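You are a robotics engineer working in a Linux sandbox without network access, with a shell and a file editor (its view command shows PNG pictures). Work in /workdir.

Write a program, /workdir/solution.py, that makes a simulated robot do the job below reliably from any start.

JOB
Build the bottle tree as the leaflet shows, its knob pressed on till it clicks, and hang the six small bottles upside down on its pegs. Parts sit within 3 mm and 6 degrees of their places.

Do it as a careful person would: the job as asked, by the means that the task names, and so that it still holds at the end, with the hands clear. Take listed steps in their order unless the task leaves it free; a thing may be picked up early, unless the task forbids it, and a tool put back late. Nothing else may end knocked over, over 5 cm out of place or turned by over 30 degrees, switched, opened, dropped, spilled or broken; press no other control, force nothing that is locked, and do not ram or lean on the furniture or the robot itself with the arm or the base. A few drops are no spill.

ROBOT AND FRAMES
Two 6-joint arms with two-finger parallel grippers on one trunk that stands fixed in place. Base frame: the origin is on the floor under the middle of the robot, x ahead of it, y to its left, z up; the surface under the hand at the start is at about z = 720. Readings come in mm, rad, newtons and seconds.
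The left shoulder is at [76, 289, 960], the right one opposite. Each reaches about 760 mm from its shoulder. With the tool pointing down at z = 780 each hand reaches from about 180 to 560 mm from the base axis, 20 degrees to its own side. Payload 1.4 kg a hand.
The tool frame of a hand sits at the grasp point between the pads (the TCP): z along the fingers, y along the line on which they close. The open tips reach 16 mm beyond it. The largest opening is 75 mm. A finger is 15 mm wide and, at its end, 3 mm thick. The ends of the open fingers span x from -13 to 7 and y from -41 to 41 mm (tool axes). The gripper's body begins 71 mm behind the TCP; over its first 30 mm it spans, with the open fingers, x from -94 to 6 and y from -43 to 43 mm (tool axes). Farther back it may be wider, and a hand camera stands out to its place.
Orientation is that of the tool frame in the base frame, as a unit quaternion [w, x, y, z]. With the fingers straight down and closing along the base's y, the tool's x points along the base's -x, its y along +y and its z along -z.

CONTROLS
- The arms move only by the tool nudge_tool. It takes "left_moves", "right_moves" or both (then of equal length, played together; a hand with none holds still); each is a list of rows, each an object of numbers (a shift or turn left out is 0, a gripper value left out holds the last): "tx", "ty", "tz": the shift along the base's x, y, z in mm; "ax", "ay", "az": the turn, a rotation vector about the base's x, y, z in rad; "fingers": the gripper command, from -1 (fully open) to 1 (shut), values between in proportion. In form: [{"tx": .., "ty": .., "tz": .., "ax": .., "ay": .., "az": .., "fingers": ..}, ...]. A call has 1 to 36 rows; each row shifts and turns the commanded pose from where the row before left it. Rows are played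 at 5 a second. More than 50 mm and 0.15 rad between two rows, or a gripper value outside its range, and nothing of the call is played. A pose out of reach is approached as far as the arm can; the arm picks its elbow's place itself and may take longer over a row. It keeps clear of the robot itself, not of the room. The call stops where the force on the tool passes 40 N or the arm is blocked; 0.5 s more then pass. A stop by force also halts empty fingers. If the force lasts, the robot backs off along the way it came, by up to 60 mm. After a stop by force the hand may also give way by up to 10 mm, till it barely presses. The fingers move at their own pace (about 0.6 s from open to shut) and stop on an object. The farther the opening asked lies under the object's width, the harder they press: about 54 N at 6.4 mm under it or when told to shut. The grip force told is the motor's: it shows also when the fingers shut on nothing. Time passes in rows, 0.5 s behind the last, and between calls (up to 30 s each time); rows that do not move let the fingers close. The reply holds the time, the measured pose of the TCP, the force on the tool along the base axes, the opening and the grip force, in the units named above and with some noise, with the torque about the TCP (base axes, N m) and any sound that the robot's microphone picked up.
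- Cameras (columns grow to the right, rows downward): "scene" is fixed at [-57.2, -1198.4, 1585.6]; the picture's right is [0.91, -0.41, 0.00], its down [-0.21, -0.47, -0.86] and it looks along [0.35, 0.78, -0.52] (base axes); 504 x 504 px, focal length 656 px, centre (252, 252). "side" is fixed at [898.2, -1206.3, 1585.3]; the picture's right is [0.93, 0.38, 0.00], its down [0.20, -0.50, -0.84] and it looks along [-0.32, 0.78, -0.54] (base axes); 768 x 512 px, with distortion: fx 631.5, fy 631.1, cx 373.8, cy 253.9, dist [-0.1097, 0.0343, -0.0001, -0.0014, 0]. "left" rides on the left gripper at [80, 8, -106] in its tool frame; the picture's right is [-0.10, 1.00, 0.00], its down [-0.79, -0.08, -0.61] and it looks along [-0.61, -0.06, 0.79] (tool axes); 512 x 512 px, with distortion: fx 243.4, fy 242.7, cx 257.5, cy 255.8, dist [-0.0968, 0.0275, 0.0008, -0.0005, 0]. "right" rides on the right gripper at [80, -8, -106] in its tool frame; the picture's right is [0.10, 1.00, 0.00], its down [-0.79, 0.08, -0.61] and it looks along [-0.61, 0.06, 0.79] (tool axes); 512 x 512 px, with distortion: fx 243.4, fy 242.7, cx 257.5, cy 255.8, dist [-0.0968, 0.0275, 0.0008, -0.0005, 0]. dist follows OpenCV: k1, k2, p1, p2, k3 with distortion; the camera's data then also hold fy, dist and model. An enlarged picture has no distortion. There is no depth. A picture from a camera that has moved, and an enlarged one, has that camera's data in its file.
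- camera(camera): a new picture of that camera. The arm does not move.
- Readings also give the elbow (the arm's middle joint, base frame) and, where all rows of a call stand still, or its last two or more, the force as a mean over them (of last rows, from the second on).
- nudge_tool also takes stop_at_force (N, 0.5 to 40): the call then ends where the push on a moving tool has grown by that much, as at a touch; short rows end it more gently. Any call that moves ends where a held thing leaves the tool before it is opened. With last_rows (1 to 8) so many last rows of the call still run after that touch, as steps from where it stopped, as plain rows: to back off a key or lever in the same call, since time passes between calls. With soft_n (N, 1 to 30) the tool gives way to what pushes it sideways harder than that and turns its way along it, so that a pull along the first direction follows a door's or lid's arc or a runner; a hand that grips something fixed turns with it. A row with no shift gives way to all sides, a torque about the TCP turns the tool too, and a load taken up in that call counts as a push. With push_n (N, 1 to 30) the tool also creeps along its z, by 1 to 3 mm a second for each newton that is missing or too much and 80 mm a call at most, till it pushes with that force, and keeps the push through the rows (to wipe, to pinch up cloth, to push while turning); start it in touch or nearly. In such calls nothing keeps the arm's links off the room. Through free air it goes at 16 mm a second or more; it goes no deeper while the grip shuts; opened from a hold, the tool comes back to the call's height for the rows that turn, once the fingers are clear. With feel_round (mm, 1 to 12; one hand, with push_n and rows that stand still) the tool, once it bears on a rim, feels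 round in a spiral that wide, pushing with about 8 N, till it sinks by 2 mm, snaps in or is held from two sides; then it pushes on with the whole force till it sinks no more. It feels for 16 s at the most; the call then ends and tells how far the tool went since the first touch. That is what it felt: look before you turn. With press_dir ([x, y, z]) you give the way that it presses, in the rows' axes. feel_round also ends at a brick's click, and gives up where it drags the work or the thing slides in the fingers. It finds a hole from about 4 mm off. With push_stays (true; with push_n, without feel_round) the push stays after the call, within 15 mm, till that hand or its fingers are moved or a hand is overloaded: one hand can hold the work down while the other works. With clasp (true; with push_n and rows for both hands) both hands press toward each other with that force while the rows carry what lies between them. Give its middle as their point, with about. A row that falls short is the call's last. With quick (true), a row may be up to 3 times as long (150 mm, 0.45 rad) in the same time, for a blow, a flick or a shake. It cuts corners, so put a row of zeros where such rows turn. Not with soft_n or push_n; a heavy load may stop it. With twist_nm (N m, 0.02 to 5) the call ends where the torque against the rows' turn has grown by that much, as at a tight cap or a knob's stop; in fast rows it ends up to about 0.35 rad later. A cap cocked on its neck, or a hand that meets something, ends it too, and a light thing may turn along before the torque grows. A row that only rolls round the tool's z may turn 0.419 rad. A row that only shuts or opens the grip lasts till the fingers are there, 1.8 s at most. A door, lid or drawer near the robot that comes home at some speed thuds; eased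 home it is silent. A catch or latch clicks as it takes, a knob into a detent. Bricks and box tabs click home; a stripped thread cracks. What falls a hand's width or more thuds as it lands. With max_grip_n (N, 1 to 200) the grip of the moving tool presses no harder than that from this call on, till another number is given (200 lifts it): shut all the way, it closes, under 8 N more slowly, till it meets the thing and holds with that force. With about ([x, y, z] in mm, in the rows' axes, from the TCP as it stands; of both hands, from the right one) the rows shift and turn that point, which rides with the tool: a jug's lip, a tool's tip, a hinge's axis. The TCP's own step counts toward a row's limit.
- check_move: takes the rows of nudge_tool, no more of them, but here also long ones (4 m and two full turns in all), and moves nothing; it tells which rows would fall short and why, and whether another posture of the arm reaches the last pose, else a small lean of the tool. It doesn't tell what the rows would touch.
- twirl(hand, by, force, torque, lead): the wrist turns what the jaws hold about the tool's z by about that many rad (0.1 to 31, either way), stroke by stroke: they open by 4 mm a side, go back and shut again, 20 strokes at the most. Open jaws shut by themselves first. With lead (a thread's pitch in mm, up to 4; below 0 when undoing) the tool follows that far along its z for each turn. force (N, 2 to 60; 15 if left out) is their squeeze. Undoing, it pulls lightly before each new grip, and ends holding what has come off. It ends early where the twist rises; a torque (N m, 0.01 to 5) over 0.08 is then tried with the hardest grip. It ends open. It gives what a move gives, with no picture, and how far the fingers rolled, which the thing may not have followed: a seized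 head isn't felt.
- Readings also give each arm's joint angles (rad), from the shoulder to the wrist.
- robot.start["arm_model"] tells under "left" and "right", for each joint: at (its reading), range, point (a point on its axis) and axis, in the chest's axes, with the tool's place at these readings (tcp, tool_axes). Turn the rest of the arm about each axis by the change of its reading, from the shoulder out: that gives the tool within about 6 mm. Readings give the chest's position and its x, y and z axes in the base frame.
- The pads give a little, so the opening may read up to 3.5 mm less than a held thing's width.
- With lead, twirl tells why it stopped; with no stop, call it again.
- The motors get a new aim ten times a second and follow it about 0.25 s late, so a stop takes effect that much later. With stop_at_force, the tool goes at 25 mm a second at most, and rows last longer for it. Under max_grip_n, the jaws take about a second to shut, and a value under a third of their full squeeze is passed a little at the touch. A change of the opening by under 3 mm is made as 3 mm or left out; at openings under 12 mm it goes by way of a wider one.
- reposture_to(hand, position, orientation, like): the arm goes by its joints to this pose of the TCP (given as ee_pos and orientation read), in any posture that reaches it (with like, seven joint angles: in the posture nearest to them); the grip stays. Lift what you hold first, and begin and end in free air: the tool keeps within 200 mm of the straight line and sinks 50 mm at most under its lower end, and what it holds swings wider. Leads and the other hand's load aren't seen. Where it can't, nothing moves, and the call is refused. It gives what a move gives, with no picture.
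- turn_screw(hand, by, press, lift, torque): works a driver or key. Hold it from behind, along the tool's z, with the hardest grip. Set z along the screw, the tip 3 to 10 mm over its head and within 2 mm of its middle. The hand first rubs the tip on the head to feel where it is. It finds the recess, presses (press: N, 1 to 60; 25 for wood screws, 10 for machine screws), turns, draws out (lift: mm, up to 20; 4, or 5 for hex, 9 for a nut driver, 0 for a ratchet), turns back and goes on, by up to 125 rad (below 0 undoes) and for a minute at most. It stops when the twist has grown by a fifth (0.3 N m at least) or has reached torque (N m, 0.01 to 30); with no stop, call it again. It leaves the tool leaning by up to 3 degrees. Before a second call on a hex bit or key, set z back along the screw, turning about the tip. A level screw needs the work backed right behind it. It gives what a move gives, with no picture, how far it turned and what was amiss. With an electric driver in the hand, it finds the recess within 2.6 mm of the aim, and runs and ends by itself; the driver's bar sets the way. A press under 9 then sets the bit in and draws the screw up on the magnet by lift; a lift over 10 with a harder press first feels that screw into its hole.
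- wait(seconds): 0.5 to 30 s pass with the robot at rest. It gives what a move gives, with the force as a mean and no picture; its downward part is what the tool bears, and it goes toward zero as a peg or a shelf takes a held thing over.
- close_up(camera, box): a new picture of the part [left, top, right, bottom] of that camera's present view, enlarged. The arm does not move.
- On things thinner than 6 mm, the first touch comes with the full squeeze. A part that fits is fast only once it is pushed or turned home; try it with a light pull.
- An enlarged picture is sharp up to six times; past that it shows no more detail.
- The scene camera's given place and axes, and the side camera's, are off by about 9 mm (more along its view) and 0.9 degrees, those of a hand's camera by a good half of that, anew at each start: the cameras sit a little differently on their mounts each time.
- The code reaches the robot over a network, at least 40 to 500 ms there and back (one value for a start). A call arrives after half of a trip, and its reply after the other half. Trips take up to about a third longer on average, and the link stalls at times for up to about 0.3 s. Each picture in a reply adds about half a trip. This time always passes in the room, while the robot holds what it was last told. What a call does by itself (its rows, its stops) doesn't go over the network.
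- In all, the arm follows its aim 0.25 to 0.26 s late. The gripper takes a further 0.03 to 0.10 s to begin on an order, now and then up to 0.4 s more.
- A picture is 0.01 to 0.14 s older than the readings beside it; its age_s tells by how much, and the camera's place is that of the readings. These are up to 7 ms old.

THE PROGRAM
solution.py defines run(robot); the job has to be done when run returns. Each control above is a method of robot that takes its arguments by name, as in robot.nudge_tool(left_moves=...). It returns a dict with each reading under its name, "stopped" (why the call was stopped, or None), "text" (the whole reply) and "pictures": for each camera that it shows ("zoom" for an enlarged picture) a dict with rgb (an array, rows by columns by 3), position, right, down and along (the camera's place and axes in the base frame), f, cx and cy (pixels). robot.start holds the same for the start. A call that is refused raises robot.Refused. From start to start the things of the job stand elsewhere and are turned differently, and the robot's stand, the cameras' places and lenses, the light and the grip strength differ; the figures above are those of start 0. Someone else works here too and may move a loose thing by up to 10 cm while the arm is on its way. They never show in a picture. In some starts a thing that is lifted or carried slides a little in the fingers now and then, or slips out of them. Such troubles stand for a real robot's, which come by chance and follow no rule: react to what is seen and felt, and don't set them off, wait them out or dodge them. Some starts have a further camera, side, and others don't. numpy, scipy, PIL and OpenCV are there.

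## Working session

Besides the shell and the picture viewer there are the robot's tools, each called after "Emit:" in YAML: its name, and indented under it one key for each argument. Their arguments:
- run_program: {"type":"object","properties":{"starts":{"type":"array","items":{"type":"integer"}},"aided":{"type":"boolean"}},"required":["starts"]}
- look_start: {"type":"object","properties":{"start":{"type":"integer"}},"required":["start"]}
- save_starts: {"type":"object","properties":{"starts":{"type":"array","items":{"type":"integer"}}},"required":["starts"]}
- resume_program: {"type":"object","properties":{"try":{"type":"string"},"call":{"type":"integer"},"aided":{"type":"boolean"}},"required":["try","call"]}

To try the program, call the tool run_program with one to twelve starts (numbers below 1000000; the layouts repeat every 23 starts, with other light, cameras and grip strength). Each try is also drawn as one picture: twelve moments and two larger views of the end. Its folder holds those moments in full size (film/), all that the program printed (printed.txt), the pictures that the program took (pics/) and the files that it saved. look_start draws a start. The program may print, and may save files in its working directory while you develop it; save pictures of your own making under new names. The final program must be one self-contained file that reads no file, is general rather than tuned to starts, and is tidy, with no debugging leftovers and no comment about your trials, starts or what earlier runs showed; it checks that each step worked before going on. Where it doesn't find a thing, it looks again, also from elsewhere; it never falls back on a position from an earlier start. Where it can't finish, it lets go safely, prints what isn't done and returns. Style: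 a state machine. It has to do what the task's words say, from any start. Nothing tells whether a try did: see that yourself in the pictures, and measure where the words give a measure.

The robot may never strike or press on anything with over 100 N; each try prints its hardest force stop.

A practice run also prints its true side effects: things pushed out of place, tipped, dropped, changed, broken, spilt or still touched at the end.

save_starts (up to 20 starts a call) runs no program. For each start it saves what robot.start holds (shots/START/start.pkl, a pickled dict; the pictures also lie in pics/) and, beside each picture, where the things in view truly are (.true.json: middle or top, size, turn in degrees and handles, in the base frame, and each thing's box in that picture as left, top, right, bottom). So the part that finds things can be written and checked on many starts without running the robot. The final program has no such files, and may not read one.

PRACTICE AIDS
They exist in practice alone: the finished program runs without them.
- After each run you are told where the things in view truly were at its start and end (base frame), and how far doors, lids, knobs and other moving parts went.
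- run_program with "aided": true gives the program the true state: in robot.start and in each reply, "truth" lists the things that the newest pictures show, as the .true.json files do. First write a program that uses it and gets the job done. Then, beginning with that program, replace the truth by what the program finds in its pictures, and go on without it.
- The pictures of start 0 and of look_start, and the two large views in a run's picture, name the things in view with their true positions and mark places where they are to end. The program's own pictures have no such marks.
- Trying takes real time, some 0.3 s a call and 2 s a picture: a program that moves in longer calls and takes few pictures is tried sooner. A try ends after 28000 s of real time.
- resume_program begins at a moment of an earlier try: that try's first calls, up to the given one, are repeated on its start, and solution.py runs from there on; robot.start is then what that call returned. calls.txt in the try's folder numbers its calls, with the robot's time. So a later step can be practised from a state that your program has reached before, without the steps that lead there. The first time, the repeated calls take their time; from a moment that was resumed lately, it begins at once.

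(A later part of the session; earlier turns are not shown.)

Emit:
run_program:
  starts: [404,408,409,410,411,412,413,414]

```text
start 404: the program ran to its end; ended at 1290 s after 799 calls; force stops 0; side effects: none; picture: runs/037_start404/film.png
truly, at the start (base frame, mm): bottle tree foot middle [485.0, -162.0, 785.0], turned -171.0 degrees; upper tier middle [617.0, 98.0, 768.0], turned -162.0 degrees; draining peg middle [418.0, 191.0, 785.0], turned -100.0 degrees; small sauce bottle middle [408.0, -378.0, 800.0], turned 136.0 degrees; draining peg middle [468.0, 182.0, 785.0], turned -100.0 degrees; small sauce bottle middle [358.0, -493.0, 800.0], turned -159.0 degrees; draining peg middle [410.0, 141.0, 785.0], turned -100.0 degrees; small sauce bottle middle [604.0, -602.0, 800.0], turned 40.0 degrees; draining peg middle [459.0, 133.0, 785.0], turned -100.0 degrees; small sauce bottle middle [499.0, -430.0, 800.0], turned 41.0 degrees; draining peg middle [401.0, 92.0, 785.0], turned -100.0 degrees; small sauce bottle middle [710.0, -217.0, 800.0], turned -147.0 degrees; draining peg middle [450.0, 84.0, 785.0], turned -100.0 degrees; small sauce bottle middle [822.0, -227.0, 800.0], turned 79.0 degrees; top knob middle [616.0, 330.0, 738.0], turned 44.0 degrees; peg holder middle [434.0, 137.0, 740.0], turned -100.0 degrees
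truly, at the end (base frame, mm): bottle tree foot middle [482.0, -134.0, 785.0], turned -175.0 degrees; upper tier middle [483.0, -145.0, 878.0], turned -175.0 degrees; small sauce bottle middle [472.0, -31.0, 853.0], turned -110.0 degrees; small sauce bottle middle [388.0, -90.0, 955.0], turned 14.0 degrees; small sauce bottle middle [566.0, -75.0, 955.0], turned 159.0 degrees; small sauce bottle middle [397.0, -194.0, 853.0], turned -130.0 degrees; small sauce bottle middle [576.0, -178.0, 853.0], turned 43.0 degrees; small sauce bottle middle [491.0, -237.0, 956.0], turned -165.0 degrees; top knob middle [482.0, -134.0, 933.0], turned -23.0 degrees; peg holder middle [433.0, 139.0, 740.0], turned -102.0 degrees
The bottle tree is built and the six bottles hang on it.
calls 799 t 1289 cpu 109 {'survey': 1, 'turn': 4, 'fetch': 16, 'enter': 14, 'regrip': 1, 'put_down': 2, 'check': 15} []

start 408: the program ran to its end; ended at 1006 s after 660 calls; force stops 0; side effects: none; picture: runs/037_start408/film.png
truly, at the start (base frame, mm): bottle tree foot middle [388.0, -39.0, 785.0], turned -179.0 degrees; upper tier middle [592.0, 178.0, 768.0], turned 88.0 degrees; draining peg middle [314.0, 254.0, 785.0], turned -92.0 degrees; small sauce bottle middle [351.0, -335.0, 800.0], turned 74.0 degrees; draining peg middle [364.0, 252.0, 785.0], turned -92.0 degrees; small sauce bottle middle [435.0, -409.0, 800.0], turned -29.0 degrees; draining peg middle [312.0, 204.0, 785.0], turned -92.0 degrees; small sauce bottle middle [653.0, -464.0, 800.0], turned -58.0 degrees; draining peg middle [362.0, 202.0, 785.0], turned -92.0 degrees; small sauce bottle middle [463.0, -312.0, 800.0], turned 178.0 degrees; draining peg middle [311.0, 154.0, 785.0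], turned -92.0 degrees; small sauce bottle middle [330.0, -463.0, 800.0], turned -54.0 degrees; draining peg middle [361.0, 152.0, 785.0], turned -92.0 degrees; small sauce bottle middle [682.0, -163.0, 800.0], turned -158.0 degrees; top knob middle [452.0, 376.0, 738.0], turned -155.0 degrees; peg holder middle [337.0, 203.0, 740.0], turned -92.0 degrees
truly, at the end (base frame, mm): bottle tree foot middle [402.0, -42.0, 785.0], turned -150.0 degrees; upper tier middle [391.0, -42.0, 878.0], turned 90.0 degrees; small sauce bottle middle [350.0, -132.0, 853.0], turned 148.0 degrees; small sauce bottle middle [454.0, -132.0, 956.0], turned -39.0 degrees; small sauce bottle middle [299.0, -41.0, 955.0], turned 66.0 degrees; small sauce bottle middle [506.0, -42.0, 853.0], turned -89.0 degrees; small sauce bottle middle [455.0, 47.0, 956.0], turned -34.0 degrees; small sauce bottle middle [350.0, 47.0, 853.0], turned -118.0 degrees; top knob middle [402.0, -42.0, 933.0], turned 175.0 degrees; peg holder middle [338.0, 203.0, 740.0], turned -93.0 degrees
The bottle tree is built and the six bottles hang on it.
calls 660 t 1004 cpu 83 {'survey': 1, 'turn': 2, 'fetch': 14, 'enter': 14, 'regrip': 0, 'put_down': 0, 'check': 14} []

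start 409: the program ran to its end; ended at 1122 s after 732 calls; force stops 0; side effects: none; picture: runs/037_start409/film.png
truly, at the start (base frame, mm): bottle tree foot middle [564.0, -50.0, 785.0], turned -3.0 degrees; upper tier middle [597.0, 182.0, 768.0], turned 172.0 degrees; draining peg middle [433.0, 251.0, 785.0], turned -83.0 degrees; small sauce bottle middle [439.0, -232.0, 800.0], turned -125.0 degrees; draining peg middle [483.0, 257.0, 785.0], turned -83.0 degrees; small sauce bottle middle [759.0, -233.0, 800.0], turned 55.0 degrees; draining peg middle [439.0, 201.0, 785.0], turned -83.0 degrees; small sauce bottle middle [484.0, -467.0, 800.0], turned -77.0 degrees; draining peg middle [489.0, 207.0, 785.0], turned -83.0 degrees; small sauce bottle middle [553.0, -326.0, 800.0], turned -30.0 degrees; draining peg middle [445.0, 151.0, 785.0], turned -83.0 degrees; small sauce bottle middle [708.0, -420.0, 800.0], turned 175.0 degrees; draining peg middle [495.0, 157.0, 785.0], turned -83.0 degrees; small sauce bottle middle [391.0, -432.0, 800.0], turned 82.0 degrees; top knob middle [608.0, 446.0, 738.0], turned -33.0 degrees; peg holder middle [464.0, 204.0, 740.0], turned -83.0 degrees
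truly, at the end (base frame, mm): bottle tree foot middle [509.0, -52.0, 785.0], turned -136.0 degrees; upper tier middle [512.0, -41.0, 878.0], turned -16.0 degrees; small sauce bottle middle [609.0, -28.0, 853.0], turned -125.0 degrees; small sauce bottle middle [480.0, -152.0, 853.0], turned 141.0 degrees; small sauce bottle middle [580.0, -127.0, 956.0], turned 120.0 degrees; small sauce bottle middle [436.0, 22.0, 853.0], turned 45.0 degrees; small sauce bottle middle [408.0, -77.0, 955.0], turned -105.0 degrees; small sauce bottle middle [536.0, 47.0, 956.0], turned 173.0 degrees; top knob middle [509.0, -52.0, 933.0], turned 150.0 degrees; peg holder middle [462.0, 204.0, 740.0], turned -85.0 degrees
The bottle tree is built and the six bottles hang on it.
calls 732 t 1120 cpu 93 {'survey': 4, 'turn': 5, 'fetch': 17, 'enter': 14, 'regrip': 0, 'put_down': 0, 'check': 14} ['the knob is not where it was', 'a move was cut short (stopped in row 8 (left', 'a move was cut short (stopped in row 8 (righ']

start 410: the program ran to its end; ended at 976 s after 688 calls; force stops 0; side effects: none; picture: runs/037_start410/film.png
truly, at the start (base frame, mm): bottle tree foot middle [461.0, -38.0, 785.0], turned -91.0 degrees; upper tier middle [607.0, 209.0, 768.0], turned -52.0 degrees; draining peg middle [431.0, 317.0, 785.0], turned -118.0 degrees; small sauce bottle middle [456.0, -502.0, 800.0], turned 65.0 degrees; draining peg middle [475.0, 294.0, 785.0], turned -118.0 degrees; small sauce bottle middle [377.0, -395.0, 800.0], turned -85.0 degrees; draining peg middle [408.0, 273.0, 785.0], turned -118.0 degrees; small sauce bottle middle [378.0, -303.0, 800.0], turned 73.0 degrees; draining peg middle [452.0, 250.0, 785.0], turned -118.0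 degrees; small sauce bottle middle [531.0, -297.0, 800.0], turned -91.0 degrees; draining peg middle [385.0, 228.0, 785.0], turned -118.0 degrees; small sauce bottle middle [457.0, -266.0, 800.0], turned -92.0 degrees; draining peg middle [429.0, 205.0, 785.0], turned -118.0 degrees; small sauce bottle middle [610.0, -376.0, 800.0], turned -154.0 degrees; top knob middle [540.0, 391.0, 738.0], turned 61.0 degrees; peg holder middle [430.0, 261.0, 740.0], turned -118.0 degrees
truly, at the end (base frame, mm): bottle tree foot middle [464.0, -49.0, 785.0], turned 90.0 degrees; upper tier middle [453.0, -49.0, 878.0], turned 90.0 degrees; small sauce bottle middle [515.0, 38.0, 957.0], turned -176.0 degrees; small sauce bottle middle [516.0, -139.0, 955.0], turned -13.0 degrees; small sauce bottle middle [413.0, 41.0, 853.0], turned -99.0 degrees; small sauce bottle middle [568.0, -50.0, 853.0], turned 45.0 degrees; small sauce bottle middle [412.0, -139.0, 853.0], turned -86.0 degrees; small sauce bottle middle [361.0, -49.0, 956.0], turned 165.0 degrees; top knob middle [464.0, -49.0, 933.0], turned -178.0 degrees; peg holder middle [430.0, 261.0, 740.0], turned -118.0 degrees
The bottle tree is built and the six bottles hang on it.
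calls 688 t 975 cpu 93 {'survey': 1, 'turn': 3, 'fetch': 14, 'enter': 14, 'regrip': 0, 'put_down': 0, 'check': 14} []

start 411: the program ran to its end; ended at 1083 s after 718 calls; force stops 0; side effects: none; picture: runs/037_start411/film.png
truly, at the start (base frame, mm): bottle tree foot middle [539.0, -102.0, 785.0], turned -104.0 degrees; upper tier middle [540.0, 157.0, 768.0], turned -106.0 degrees; draining peg middle [381.0, 236.0, 785.0], turned -100.0 degrees; small sauce bottle middle [699.0, -384.0, 800.0], turned -9.0 degrees; draining peg middle [430.0, 227.0, 785.0], turned -100.0 degrees; small sauce bottle middle [446.0, -312.0, 800.0], turned -139.0 degrees; draining peg middle [372.0, 187.0, 785.0], turned -100.0 degrees; small sauce bottle middle [444.0, -420.0, 800.0], turned 150.0 degrees; draining peg middle [421.0, 178.0, 785.0], turned -100.0 degrees; small sauce bottle middle [559.0, -447.0, 800.0], turned -117.0 degrees; draining peg middle [363.0, 137.0, 785.0], turned -100.0 degrees; small sauce bottle middle [356.0, -356.0, 800.0], turned -22.0 degrees; draining peg middle [412.0, 129.0, 785.0], turned -100.0 degrees; small sauce bottle middle [521.0, -558.0, 800.0], turned 81.0 degrees; top knob middle [342.0, 28.0, 738.0], turned 4.0 degrees; peg holder middle [396.0, 182.0, 740.0], turned -100.0 degrees
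truly, at the end (base frame, mm): bottle tree foot middle [512.0, -91.0, 785.0], turned -12.0 degrees; upper tier middle [515.0, -80.0, 878.0], turned -11.0 degrees; small sauce bottle middle [611.0, -58.0, 853.0], turned 151.0 degrees; small sauce bottle middle [491.0, -192.0, 853.0], turned -32.0 degrees; small sauce bottle middle [590.0, -160.0, 956.0], turned -82.0 degrees; small sauce bottle middle [415.0, -125.0, 956.0], turned 135.0 degrees; small sauce bottle middle [435.0, -22.0, 853.0], turned 9.0 degrees; small sauce bottle middle [531.0, 10.0, 956.0], turned -108.0 degrees; top knob middle [512.0, -91.0, 933.0], turned 67.0 degrees; peg holder middle [396.0, 182.0, 740.0], turned -100.0 degrees
The bottle tree is built and the six bottles hang on it.
calls 718 t 1082 cpu 84 {'survey': 1, 'turn': 5, 'fetch': 14, 'enter': 14, 'regrip': 0, 'put_down': 0, 'check': 14} []

start 412: the program ran to its end; ended at 1238 s after 676 calls; force stops 0; side effects: none; picture: runs/037_start412/film.png
truly, at the start (base frame, mm): bottle tree foot middle [523.0, -14.0, 785.0], turned -83.0 degrees; upper tier middle [579.0, 221.0, 768.0], turned -26.0 degrees; draining peg middle [359.0, 344.0, 785.0], turned -82.0 degrees; small sauce bottle middle [506.0, -365.0, 800.0], turned -82.0 degrees; draining peg middle [409.0, 351.0, 785.0], turned -82.0 degrees; small sauce bottle middle [739.0, -202.0, 800.0], turned 158.0 degrees; draining peg middle [366.0, 294.0, 785.0], turned -82.0 degrees; small sauce bottle middle [386.0, -404.0, 800.0], turned -37.0 degrees; draining peg middle [416.0, 301.0, 785.0], turned -82.0 degrees; small sauce bottle middle [645.0, -212.0, 800.0], turned -107.0 degrees; draining peg middle [373.0, 245.0, 785.0], turned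 -82.0 degrees; small sauce bottle middle [502.0, -229.0, 800.0], turned -27.0 degrees; draining peg middle [422.0, 252.0, 785.0], turned -82.0 degrees; small sauce bottle middle [401.0, -298.0, 800.0], turned 107.0 degrees; top knob middle [623.0, 348.0, 738.0], turned 10.0 degrees; peg holder middle [391.0, 298.0, 740.0], turned -82.0 degrees
truly, at the end (base frame, mm): bottle tree foot middle [502.0, -18.0, 785.0], turned 105.0 degrees; upper tier middle [492.0, -21.0, 878.0], turned 105.0 degrees; small sauce bottle middle [576.0, -91.0, 955.0], turned -44.0 degrees; small sauce bottle middle [429.0, 55.0, 853.0], turned -33.0 degrees; small sauce bottle middle [529.0, 81.0, 956.0], turned 115.0 degrees; small sauce bottle middle [475.0, -118.0, 853.0], turned -35.0 degrees; small sauce bottle middle [602.0, 9.0, 853.0], turned 149.0 degrees; small sauce bottle middle [403.0, -46.0, 955.0], turned 8.0 degrees; top knob middle [502.0, -18.0, 933.0], turned 176.0 degrees; peg holder middle [393.0, 298.0, 740.0], turned -82.0 degrees
The bottle tree is built and the six bottles hang on it.
calls 676 t 1235 cpu 89 {'survey': 1, 'turn': 5, 'fetch': 14, 'enter': 14, 'regrip': 0, 'put_down': 0, 'check': 14} []

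start 413: the program ran to its end; ended at 961 s after 686 calls; force stops 0; side effects: none; picture: runs/037_start413/film.png
truly, at the start (base frame, mm): bottle tree foot middle [468.0, 64.0, 785.0], turned 86.0 degrees; upper tier middle [455.0, 340.0, 768.0], turned -179.0 degrees; draining peg middle [288.0, 376.0, 785.0], turned -84.0 degrees; small sauce bottle middle [368.0, -373.0, 800.0], turned -49.0 degrees; draining peg middle [338.0, 381.0, 785.0], turned -84.0 degrees; small sauce bottle middle [589.0, -150.0, 800.0], turned 33.0 degrees; draining peg middle [293.0, 326.0, 785.0], turned -84.0 degrees; small sauce bottle middle [410.0, -279.0, 800.0], turned -16.0 degrees; draining peg middle [343.0, 331.0, 785.0], turned -84.0 degrees; small sauce bottle middle [272.0, 5.0, 800.0], turned -102.0 degrees; draining peg middle [298.0, 276.0, 785.0], turned -84.0 degrees; small sauce bottle middle [597.0, -332.0, 800.0], turned -168.0 degrees; draining peg middle [348.0, 281.0, 785.0], turned -84.0 degrees; small sauce bottle middle [632.0, -441.0, 800.0], turned -133.0 degrees; top knob middle [640.0, 450.0, 738.0], turned 46.0 degrees; peg holder middle [318.0, 328.0, 740.0], turned -84.0 degrees
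truly, at the end (base frame, mm): bottle tree foot middle [470.0, 50.0, 785.0], turned -135.0 degrees; upper tier middle [473.0, 60.0, 878.0], turned -15.0 degrees; small sauce bottle middle [542.0, -25.0, 956.0], turned -9.0 degrees; small sauce bottle middle [443.0, -50.0, 853.0], turned -137.0 degrees; small sauce bottle middle [570.0, 77.0, 853.0], turned 116.0 degrees; small sauce bottle middle [397.0, 124.0, 853.0], turned -136.0 degrees; small sauce bottle middle [370.0, 23.0, 956.0], turned -79.0 degrees; small sauce bottle middle [499.0, 148.0, 956.0], turned 154.0 degrees; top knob middle [470.0, 49.0, 933.0], turned 136.0 degrees; peg holder middle [322.0, 328.0, 740.0], turned -84.0 degrees
The bottle tree is built and the six bottles hang on it.
calls 686 t 960 cpu 86 {'survey': 2, 'turn': 4, 'fetch': 15, 'enter': 14, 'regrip': 0, 'put_down': 0, 'check': 14} ['a move was cut short (stopped in row 6 (righ']

start 414: the program ran to its end; ended at 1572 s after 1032 calls; force stops 0; side effects: none; picture: runs/037_start414/film.png
truly, at the start (base frame, mm): bottle tree foot middle [429.0, -71.0, 785.0], turned -94.0 degrees; upper tier middle [678.0, 439.0, 768.0], turned 0.0 degrees; draining peg middle [327.0, 248.0, 785.0], turned -89.0 degrees; small sauce bottle middle [641.0, -126.0, 800.0], turned 43.0 degrees; draining peg middle [377.0, 249.0, 785.0], turned -89.0 degrees; small sauce bottle middle [473.0, -391.0, 800.0], turned 170.0 degrees; draining peg middle [328.0, 198.0, 785.0], turned -89.0 degrees; small sauce bottle middle [674.0, -347.0, 800.0], turned 139.0 degrees; draining peg middle [378.0, 199.0, 785.0], turned -89.0 degrees; small sauce bottle middle [395.0, -287.0, 800.0], turned 154.0 degrees; draining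 peg middle [329.0, 148.0, 785.0], turned -89.0 degrees; small sauce bottle middle [489.0, -278.0, 800.0], turned -141.0 degrees; draining peg middle [379.0, 149.0, 785.0], turned -89.0 degrees; small sauce bottle middle [618.0, -531.0, 800.0], turned 17.0 degrees; top knob middle [648.0, 152.0, 738.0], turned 50.0 degrees; peg holder middle [353.0, 199.0, 740.0], turned -89.0 degrees
truly, at the end (base frame, mm): bottle tree foot middle [433.0, -44.0, 785.0], turned 110.0 degrees; upper tier middle [422.0, -48.0, 878.0], turned 111.0 degrees; small sauce bottle middle [530.0, -8.0, 853.0], turned -172.0 degrees; small sauce bottle middle [450.0, 58.0, 956.0], turned -6.0 degrees; small sauce bottle middle [512.0, -110.0, 955.0], turned 70.0 degrees; small sauce bottle middle [353.0, 23.0, 853.0], turned 36.0 degrees; small sauce bottle middle [415.0, -146.0, 853.0], turned -107.0 degrees; small sauce bottle middle [337.0, -81.0, 957.0], turned -102.0 degrees; top knob middle [432.0, -44.0, 933.0], turned -139.0 degrees; peg holder middle [354.0, 198.0, 740.0], turned -89.0 degrees
Not done: the lower bottles; the bottle is not to be seen.
calls 1032 t 1572 cpu 346 {'survey': 5, 'turn': 4, 'fetch': 14, 'enter': 14, 'regrip': 0, 'put_down': 0, 'check': 16} ['the bottle is not where it was', 'the bottle is not where it was', 'a part does not show on the tree', 'the bottle is not to be seen', 'the bottle is not to be seen']
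```

```bash
cd /workdir && ls runs | tail -12 && ls runs/037_start414 && grep -n -i -E "setback|lose|not to be seen|not where|does not show|state" runs/037_start414/log.txt | head -100
```

```text
036_start419
036_start450
036_start473
036_start496
037_start404
037_start408
037_start409
037_start410
037_start411
037_start412
037_start413
037_start414
calls.txt
film
film.png
log.txt
ops.pkl
ov
pics
printed.txt
replies.pkl
snap
solution.py
875:  !! SETBACK the bottle is not where it was
887:  !! SETBACK the bottle is not where it was
1158:  !! SETBACK a part does not show on the tree
1204:  !! SETBACK the bottle is not to be seen
1242:  !! SETBACK the bottle is not to be seen
```

```bash
cd /workdir && wc -l src/*.py && cat src/5_eyes.py
```

```text
   169 src/1_geometry.py
   267 src/2_shapes.py
   171 src/3_belief.py
   299 src/4_vision.py
   371 src/5_eyes.py
   244 src/6_arms.py
   565 src/7_planner.py
   625 src/8_job.py
   291 src/debug.py
  3002 total
HAND_CAMERA_DOUBT = spread(2.5, 2.5, 6.5, 0.007, 0.007, 0.005)
FIXED_CAMERA_DOUBT = spread(5, 5, 12, 0.012, 0.012, 0.01)
NEST_DOUBT = spread(0.3, 0.3, 0.3, 0.005, 0.005, 0.001)
GOOD_FIT, FAIR_FIT, POOR_FIT, NO_FIT = 0.7, 0.55, 0.45, 0.3
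NO_TRIAL = (0, None, [])
LOW, WORK_MIDDLE, WORK_HALF = 45.0, (490, 0, TABLE), (190, 520, 1)
HIDEOUTS = {(TIER, FOOT): [*(spin(2, np.arange(7) * 52 * DEG)[:, :3, 0] * 80 + TRAY_FLOOR * UP), COLUMN_TOP * UP],
            (KNOB, TIER): [TIER_TOP * UP], (KNOB, HOLDER): [(-33, 0, 38), (33, 0, 38)],
            (PEG, HOLDER): [(-33, 0, 38), (33, 0, 38)]}


def table_doubt(shape, T, across, yaw):
    """Doubt about a thing that rests on the table at T, in its own frame."""
    upright = T[2, 2] > 0.99
    give = (0.2, 0.001) if upright else (2.0, 0.06)
    to_body = adjoint(pose(T[:3, :3].T, shape.middle * (0, 0, 1)))
    turn = yaw if shape.period or not upright else 0.001
    return to_body @ spread(across, across, give[0], give[1], give[1], turn) @ to_body.T


def grip_doubt(part, slide, turn):
    """Doubt about a part between the pads, in its own frame: it can slide and turn in their plane."""
    to_part = adjoint(inverse(part.local))
    return to_part @ spread(slide, slide / 12, slide, turn / 12, turn, turn / 12) @ to_part.T


def is_hung(body):
    """Hung bottles show through one another, so they make poor landmarks."""
    return body.shape is BOTTLE and isinstance(body.parent, Body)


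def has_colour(shape, share):
    """Thin pegs blur into what is behind them, and the white knob looks grey in a shadow."""
    return share > {PEG: -1, KNOB: 0.15}.get(shape, 0.4)


def glass_evidence(fit, lenient):
    """Glass can have a weak outline, and is not green before the red tray; either halves what a view counts."""
    outline = 1 if lenient or fit.quality > GOOD_FIT else 0.5
    return (fit.quality > FAIR_FIT) * outline * (1 if fit.colour > 0.2 else 0.5)


class Eyes:
    """Takes pictures and keeps the belief in line with them."""

    def __init__(self, robot, arms):
        self.robot, self.arms, self.belief = robot, arms, arms.belief
        self.cameras, self.mounts, self.wide = {}, {}, {}
        for name, picture in robot.start['pictures'].items():
            if name in SIDE:
                self.mounts[name] = inverse(read_pose(name, robot.start)) @ picture_pose(picture)
                self.cameras[name] = self.belief.add(None, self.mounts[name], HAND_CAMERA_DOUBT, name)
            else:
                self.cameras[name] = self.belief.add(None, picture_pose(picture), FIXED_CAMERA_DOUBT)
            self.wide[name] = View(name, picture, arms.postures())
        self.fixed = [name for name in self.cameras if name not in SIDE]

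    def view_of(self, name, picture):
        """A hand's picture is also the newest reading of its arm, which goes on settling after a move."""
        if name in SIDE:
            self.arms[name].read(picture_pose(picture) @ inverse(self.mounts[name]))
        return View(name, picture, self.arms.postures(), self.wide[name].grey)

    def picture(self, name):
        return self.view_of(name, self.robot.camera(camera=name)['pictures'][name])

    def close_up(self, name, points, margin):
        """An enlarged picture of the points and so many mm around them; None if they are not in view."""
        wide = self.wide[name]
        seen = carry(inverse(self.belief.pose(self.cameras[name])), np.atleast_2d(points))
        seen = seen[wide.shows(seen)]
        if not len(seen):
            return None
        pixels = wide.pixels(seen)
        half = np.ptp(pixels, axis=0).max() / 2 + margin * wide.focal[0] / norm(seen).min()
        half = np.clip(half, wide.size[1] / 12, wide.size[1] / 2 - 2)
        middle = np.clip((pixels.min(0) + pixels.max(0)) / 2, half + 1, wide.size - half - 1)
        box = [int(edge) for edge in np.r_[middle - half, middle + half]]
        return self.view_of(name, self.robot.close_up(camera=name, box=box)['pictures']['zoom'])

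    def blockers(self, view, without=None):
        """The shapes of all things and of the arms, with their poses in the camera's frame."""
        belief = self.belief
        found = [(body.shape, belief.pose(body)) for body in belief.things() if body is not without]
        for hand, tool in belief.tools.items():
            half = view.postures[hand].opening / 2
            found += [(FINGERS[side], tool @ shift(y=side * half)) for side in (-1, 1)] + [(PALM, tool)]
            camera = PALM_BALLS[PALM_BALLS[:, 0] > (200 if hand == view.camera else 0)]
            found.append((Balls(arm_balls(hand, belief.joints[hand], camera)), HERE))
        back = inverse(belief.pose(self.cameras[view.camera]))
        return [(shape, back @ T) for shape, T in found]

    def sight(self, view, body):
        """The view, where it should show a thing, and what may hide that."""
        self.belief.visit(view.postures)
        return view, self.belief.relation(self.cameras[view.camera], body)[0], self.blockers(view, body)

    def match_body(self, view, body, extra=0):
        _, T, blockers = self.sight(view, body)
        return match(view, body.shape, T, self.belief.doubt(self.cameras[view.camera], body) + extra, blockers)

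    def take_in(self, view, body, fit):
        self.belief.fuse(self.cameras[view.camera], body, fit.T, fit.information, fit.pull)

    def match_fingers(self, view):
        """The open fingers in a hand's own picture tell how its camera sits."""
        camera = self.cameras[view.camera]
        fit = match(view, OPEN_FINGERS, inverse(camera.local), self.belief.doubt(camera, view.camera), [])
        if fit and fit.quality > GOOD_FIT:
            self.belief.fuse(camera, view.camera, fit.T, fit.information, fit.pull)

    def wander(self, body):
        """How a thing may have moved a little without the robot's knowing."""
        if body.parent is None:
            return table_doubt(body.shape, body.local, 9, 0.08)
        return grip_doubt(body, 6, 0.1) if body.parent in SIDE else spread(0.5, 0.5, 8, 0.015, 0.015, 0.015)

    def observe(self, view, bodies, restless=()):
        """Corrects the belief by a picture; tells for each body that is in view whether it was there.

        A restless body that does not fit where it is believed to be is sought around that place.
        Whether it has moved or the camera is off is left for other cameras to tell.
        A wide search can hit on wrong edges, so its fit has to be the better.
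        """
        result = {}
        for body in bodies if view else ():
            fit = self.match_body(view, body)
            if fit is None:
                continue
            if body in restless and (fit.quality < 0.85 or fit.surprise > 16):
                moved = self.match_body(view, body, self.wander(body))
                if moved and moved.quality > POOR_FIT + 0.15 and (
                        moved.quality - fit.quality + 0.006 * (fit.surprise - moved.surprise) > 0.12):
                    self.belief.loosen(body, self.wander(body))
                    if view.camera in SIDE:
                        self.belief.slacken(view.camera)
                    fit = moved
            if fit.quality > POOR_FIT + 0.2 * ramp(fit.scope, 9, 15) and fit.surprise < 45:
                self.take_in(view, body, fit)
                body.misses = 0
            elif fit.weight > 25 and (fit.quality < NO_FIT or body.shape is not PEG):
                body.misses += 1
            result[body] = fit
        self.arms.report()
        return result

    def look(self, camera, *bodies):
        """A whole picture, in which the loose things and these may have moved."""
        things = [body for body in self.belief.things() if body in bodies or not is_hung(body)]
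        restless = [body for body in things if body.parent is None or (body in bodies and body.parent not in SIDE)]
        return self.observe(self.picture(camera), things, restless)

    def close_up_of(self, camera, body, margin):
        return self.close_up(camera, carry(self.belief.pose(body), [(0, 0, 0), 2 * body.shape.middle * UP]), margin)

    def all_round(self):
        return [self.picture(camera) for camera in self.cameras]

    def drop_blind(self, views):
        """A fixed camera that shows none of the known things has something in its way."""
        for view in [view for view in views if view.camera in self.fixed]:
            qualities = [fit.quality for body in self.belief.things() if (fit := self.match_body(view, body))]
            if len(qualities) > 3 and max(qualities) < NO_FIT:
                self.fixed.remove(view.camera)
                del self.cameras[view.camera]
        self.arms.report()

    def realign(self, views):
        """An arm whose pictures keep missing the known things has been misjudged, and is learned anew."""
        things = [body for body in self.belief.things() if body.parent is None]
        for hand in SIDE:
            own = [view for view in views if view.camera == hand]
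            fits = [fit for body in things for fit in self.fits(body, own)]
            if len(own) > 2 and self.agreement(fits)[0] < GOOD_FIT:
                self.belief.unlearn(hand)
                for view in own:
                    self.observe(view, things)
        self.arms.report()

    def unexplained(self, view, colour):
        """The view's pose, and a mask of its pixels that show neither the robot nor a known thing.

        What is low and of another colour does not count, since a part can lie on it.
        """
        self.belief.visit(view.postures)
        T, blockers = self.belief.pose(self.cameras[view.camera]), self.blockers(view)
        columns, rows = view.size // 4
        cells = np.mgrid[:rows, :columns].reshape(2, -1).T[:, ::-1]
        rays = view.rays((cells + 0.5) * view.size / (columns, rows) - 0.5)
        low = rays * (TABLE + LOW - T[2, 3]) / np.minimum(rays @ T[2, :3], -0.01)[:, None]
        free = ~(hidden(low, blockers) | hidden(5000 * rays, coloured(blockers, colour))).reshape(rows, columns)
        free = cv2.resize(free.astype(np.float32), tuple(int(side) for side in view.size))
        return view, T, cv2.erode(free, np.ones((3, 3)))

    def is_free(self, shape, T, but, share):
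        """Whether the known things leave room there for that share of the shape's thickness."""
        others = [carry_solids(self.belief.pose(body), body.shape.solids)
                  for body in self.belief.things() if body is not but]
        middles, halves = shape.solids[:, :3], shape.solids[:, 3:6] * shape.solids[:, 8:]
        core = carry(T, np.vstack([middles - 0.7 * halves, middles, middles + 0.7 * halves]))
        return not others or distances(core, np.vstack(others)).min() > share * shape.solids[:, 6].min()

    def best_yaw(self, shape, fits):
        """The turn about z that explains the fitted views best."""
        yaws = np.arange(-shape.period / 2, shape.period / 2, 5 * DEG)
        scores = np.zeros(len(yaws))
        for view, fit, blockers in fits:
            outlines = [Outline(view, shape, fit.T @ spin(2, yaw), blockers) for yaw in yaws]
            scores += [line.count and line.scores(np.zeros((1, 6)), 1)[0] * fit.weight for line in outlines]
        return yaws[scores.argmax()]

    def fits(self, body, views):
        return [(view, fit, self.blockers(view, body)) for view in views if (fit := self.match_body(view, body))]

    def gauge(self, body, views, shifts):
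        """The shift along its axis at which a thing's end fits the views best; those from the side count most."""
        scores = -0.16 * np.sqrt(np.abs(shifts))
        for view, fit, blockers in self.fits(body, views):
            outline = Outline(view, body.shape, fit.T, blockers)
            rates = np.abs(outline.outward_rates[:, 2] / outline.scale).clip(max=1)
            if (end := rates > 0.45).sum() > 2:
                weight = min(end.sum() / 12, 1) * rates.max() ** 3
                scores += weight * outline.scores(np.outer(shifts, np.eye(6)[2]), 1, end)
        self.arms.report()
        return shifts[scores.argmax()]

    @staticmethod
    def agreement(fits):
        """Quality and colour of the fits in several views, taken together."""
        weights = np.array([min(fit.weight, 60) for _, fit, _ in fits] + [8])
        return weights @ ([(fit.quality, fit.colour) for _, fit, _ in fits] + [(0, 0)]) / weights.sum()

    def settle(self, body, views, boldness=1):
        """If two or more views agree that a thing is a little way off, believes it to be there."""
        before, doubt = body.local, self.wander(body)
        quality = self.agreement(fits := self.fits(body, views))[0]
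        if len(fits) > 1 and min(fit.quality - fit.surprise / 200 for _, fit, _ in fits) < 0.8:
            self.shuffle(body, views, doubt * boldness ** 2)
            fits = self.fits(body, views)
            if self.agreement(fits)[0] > quality + 0.05 and sum(fit.quality > FAIR_FIT for _, fit, _ in fits) > 1:
                self.belief.loosen(body, doubt / 16)
            else:
                body.local = before
        self.arms.report()

    def shuffle(self, body, views, doubt):
        """Moves a thing, within the doubt, to where it fits all the views best."""
        sights = [self.sight(view, body) for view in views]
        body.local = body.local @ pose_of_step(search_widely(body.shape, doubt, sights))

    def confirm(self, body, views, lenient):
        """Whether the views show a thing about where it is believed to be; None if they cannot see there."""
        for boldness in (1, 3) if body.parent in SIDE else (1,):
            self.settle(body, views, boldness)
        quality, colour = self.agreement(fits := self.fits(body, views))
        if body.shape is BOTTLE and body.parent:
            seen = sum(glass_evidence(fit, lenient) for _, fit, _ in fits) >= 1
        else:
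            faint = lenient or (body.shape is PEG and body.parent)
            seen = quality > (NO_FIT if faint else POOR_FIT) and has_colour(body.shape, colour + 0.1)
        for view in views if seen and not is_hung(body) else ():
            self.observe(view, [body])
        self.arms.report()
        return seen if fits else None

    def find(self, body, views, nests, may_lie):
        """Seeks a thing in what the views show besides the known things.

        nests: places for it in other things; may_lie: whether it can have fallen.
        """
        belief = self.belief
        riders = [rider for rider in belief.riders(body) if rider is not body]
        before = body.parent, body.local, body.known
        for absent in (body, *riders):
            absent.known = False
        best = NO_TRIAL
        for trial in self.trials(body, views, nests, may_lie):
            best = max(best, trial, key=lambda option: option[0])
            if best[0] > GOOD_FIT - 0.05:
                break
        found = best[0] > FAIR_FIT
        if found:
            belief.put(body, *best[1])
            for view in best[2]:
                self.observe(view, [body])
        else:
            belief.put(body, *before[:2], NEST_DOUBT)
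            body.known = before[2]
        for rider in riders:
            rider.known = True
        if riders and found:
            self.settle_turn(body, riders, views)
        self.arms.report()
        return found

    def trials(self, body, views, nests, may_lie):
        """Tries the nests, then where the thing may stand, then in close-ups where it may lie.

        The white knob hardly stands out from a pale table, so more places are tried for it.
        """
        shape = body.shape
        evidence = [self.unexplained(view, shape.colour) for view in views]
        for parent, local in nests:
            yield self.try_place(body, parent, local, NEST_DOUBT, views)
        for _, T in scan(evidence, shape, HERE)[:30 if shape is KNOB else 8]:
            T = shift(z=self.floor_at(T[:3, 3])) @ T
            yield self.try_place(body, None, T, table_doubt(shape, T, 12 if shape is FOOT else 5, 0.1), views)
        if may_lie:
            for hand in SIDE:
                self.look(hand)
            for spot in self.spots(shape, evidence):
                yield self.try_spot(body, spot)

    def floor_at(self, point):
        return TRAY_FLOOR * any(norm((foot.local[:3, 3] - point)[:2]) < TRAY for foot in self.belief.things(FOOT))

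    def spots(self, shape, evidence):
        """Where a fallen part may be: where its colour shows, where it would not show, or on top of things."""
        peaks = [(score, np.r_[carry(T, shape.middle * UP)[:2], TABLE])
                 for rest in shape.falls for score, T in scan(evidence, shape, rest)]
        peaks.sort(key=lambda peak: -peak[0] * (1 + (np.abs(peak[1] - WORK_MIDDLE) < WORK_HALF).all()))
        spots = []
        for _, spot in peaks:
            if len(spots) < 5 and all(norm(spot - other) > TUMBLE_REACH for other in spots):
                spots.append(spot)
        for thing in self.belief.things():
            spots += [carry(self.belief.pose(thing), place) for place in HIDEOUTS.get((shape, thing.shape), ())]
        return spots

    def try_spot(self, body, spot):
        """The best trial of a part that lies anyhow about a spot, in close-ups from all cameras."""
        shape, belief = body.shape, self.belief
        self.arms.report()
        views = [view for camera in self.cameras if (view := self.close_up(camera, spot + 20 * UP, shape.radius + 50))]
        poses = tumble(shape, spot, [(view, belief.pose(self.cameras[view.camera])) for view in views])
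        to_middle = adjoint(shift(z=shape.middle[2]))
        doubt = to_middle @ spread(4, 4, 4, 0.16, 0.16, 0.16 if shape.period else 0.001) @ to_middle.T
        trials = [NO_TRIAL]
        for T in [T for T in poses[:80] if self.is_free(shape, T, None, 0)][:8]:
            belief.put(body, None, T, doubt)
            self.shuffle(body, views, doubt)
            trials.append(self.try_place(body, None, body.local, doubt / 6, views))
        return max(trials, key=lambda trial: trial[0])

    def try_place(self, body, parent, local, doubt, views):
        """How well a thing fits about there, the place at which it does, and the views, best first."""
        shape, upright = body.shape, local[2, 2] > 0.99
        body.known = False
        if not self.is_free(shape, self.belief.pose(parent) @ local, parent, 0.7 if upright else 0.3):
            return NO_TRIAL
        self.belief.put(body, parent, local, doubt)
        fits = sorted(self.fits(body, views), key=lambda entry: -entry[1].quality * min(entry[1].weight, 60))
        quality, colour = self.agreement(fits)
        body.known = False
        if quality > FAIR_FIT and shape in (FOOT, TIER) and upright:
            local = local @ spin(2, self.best_yaw(shape, fits))
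        if not upright:
            witnesses = sum(fit.quality > FAIR_FIT and fit.weight > 25 for _, fit, _ in fits)
            quality = quality * (witnesses > 1) - 0.1 * (shape is PEG) - sum(fit.surprise for _, fit, _ in fits) / 2000
        return quality * has_colour(shape, colour), (parent, local, doubt), [view for view, _, _ in fits]

    def settle_turn(self, body, riders, views):
        """Of the turns in which a thing looks the same, takes the one that fits what it carries."""
        start, scores = body.local, {}
        for turn in np.arange(0, 2 * np.pi - 0.01, body.shape.period):
            body.local = start @ spin(2, turn)
            scores[turn] = sum(self.agreement(self.fits(rider, views))[0] for rider in riders)
        T = start @ spin(2, max(scores, key=scores.get))
        self.belief.put(body, None, T, table_doubt(body.shape, T, 3, 0.03))
        for view in views:
            self.observe(view, [body])
```

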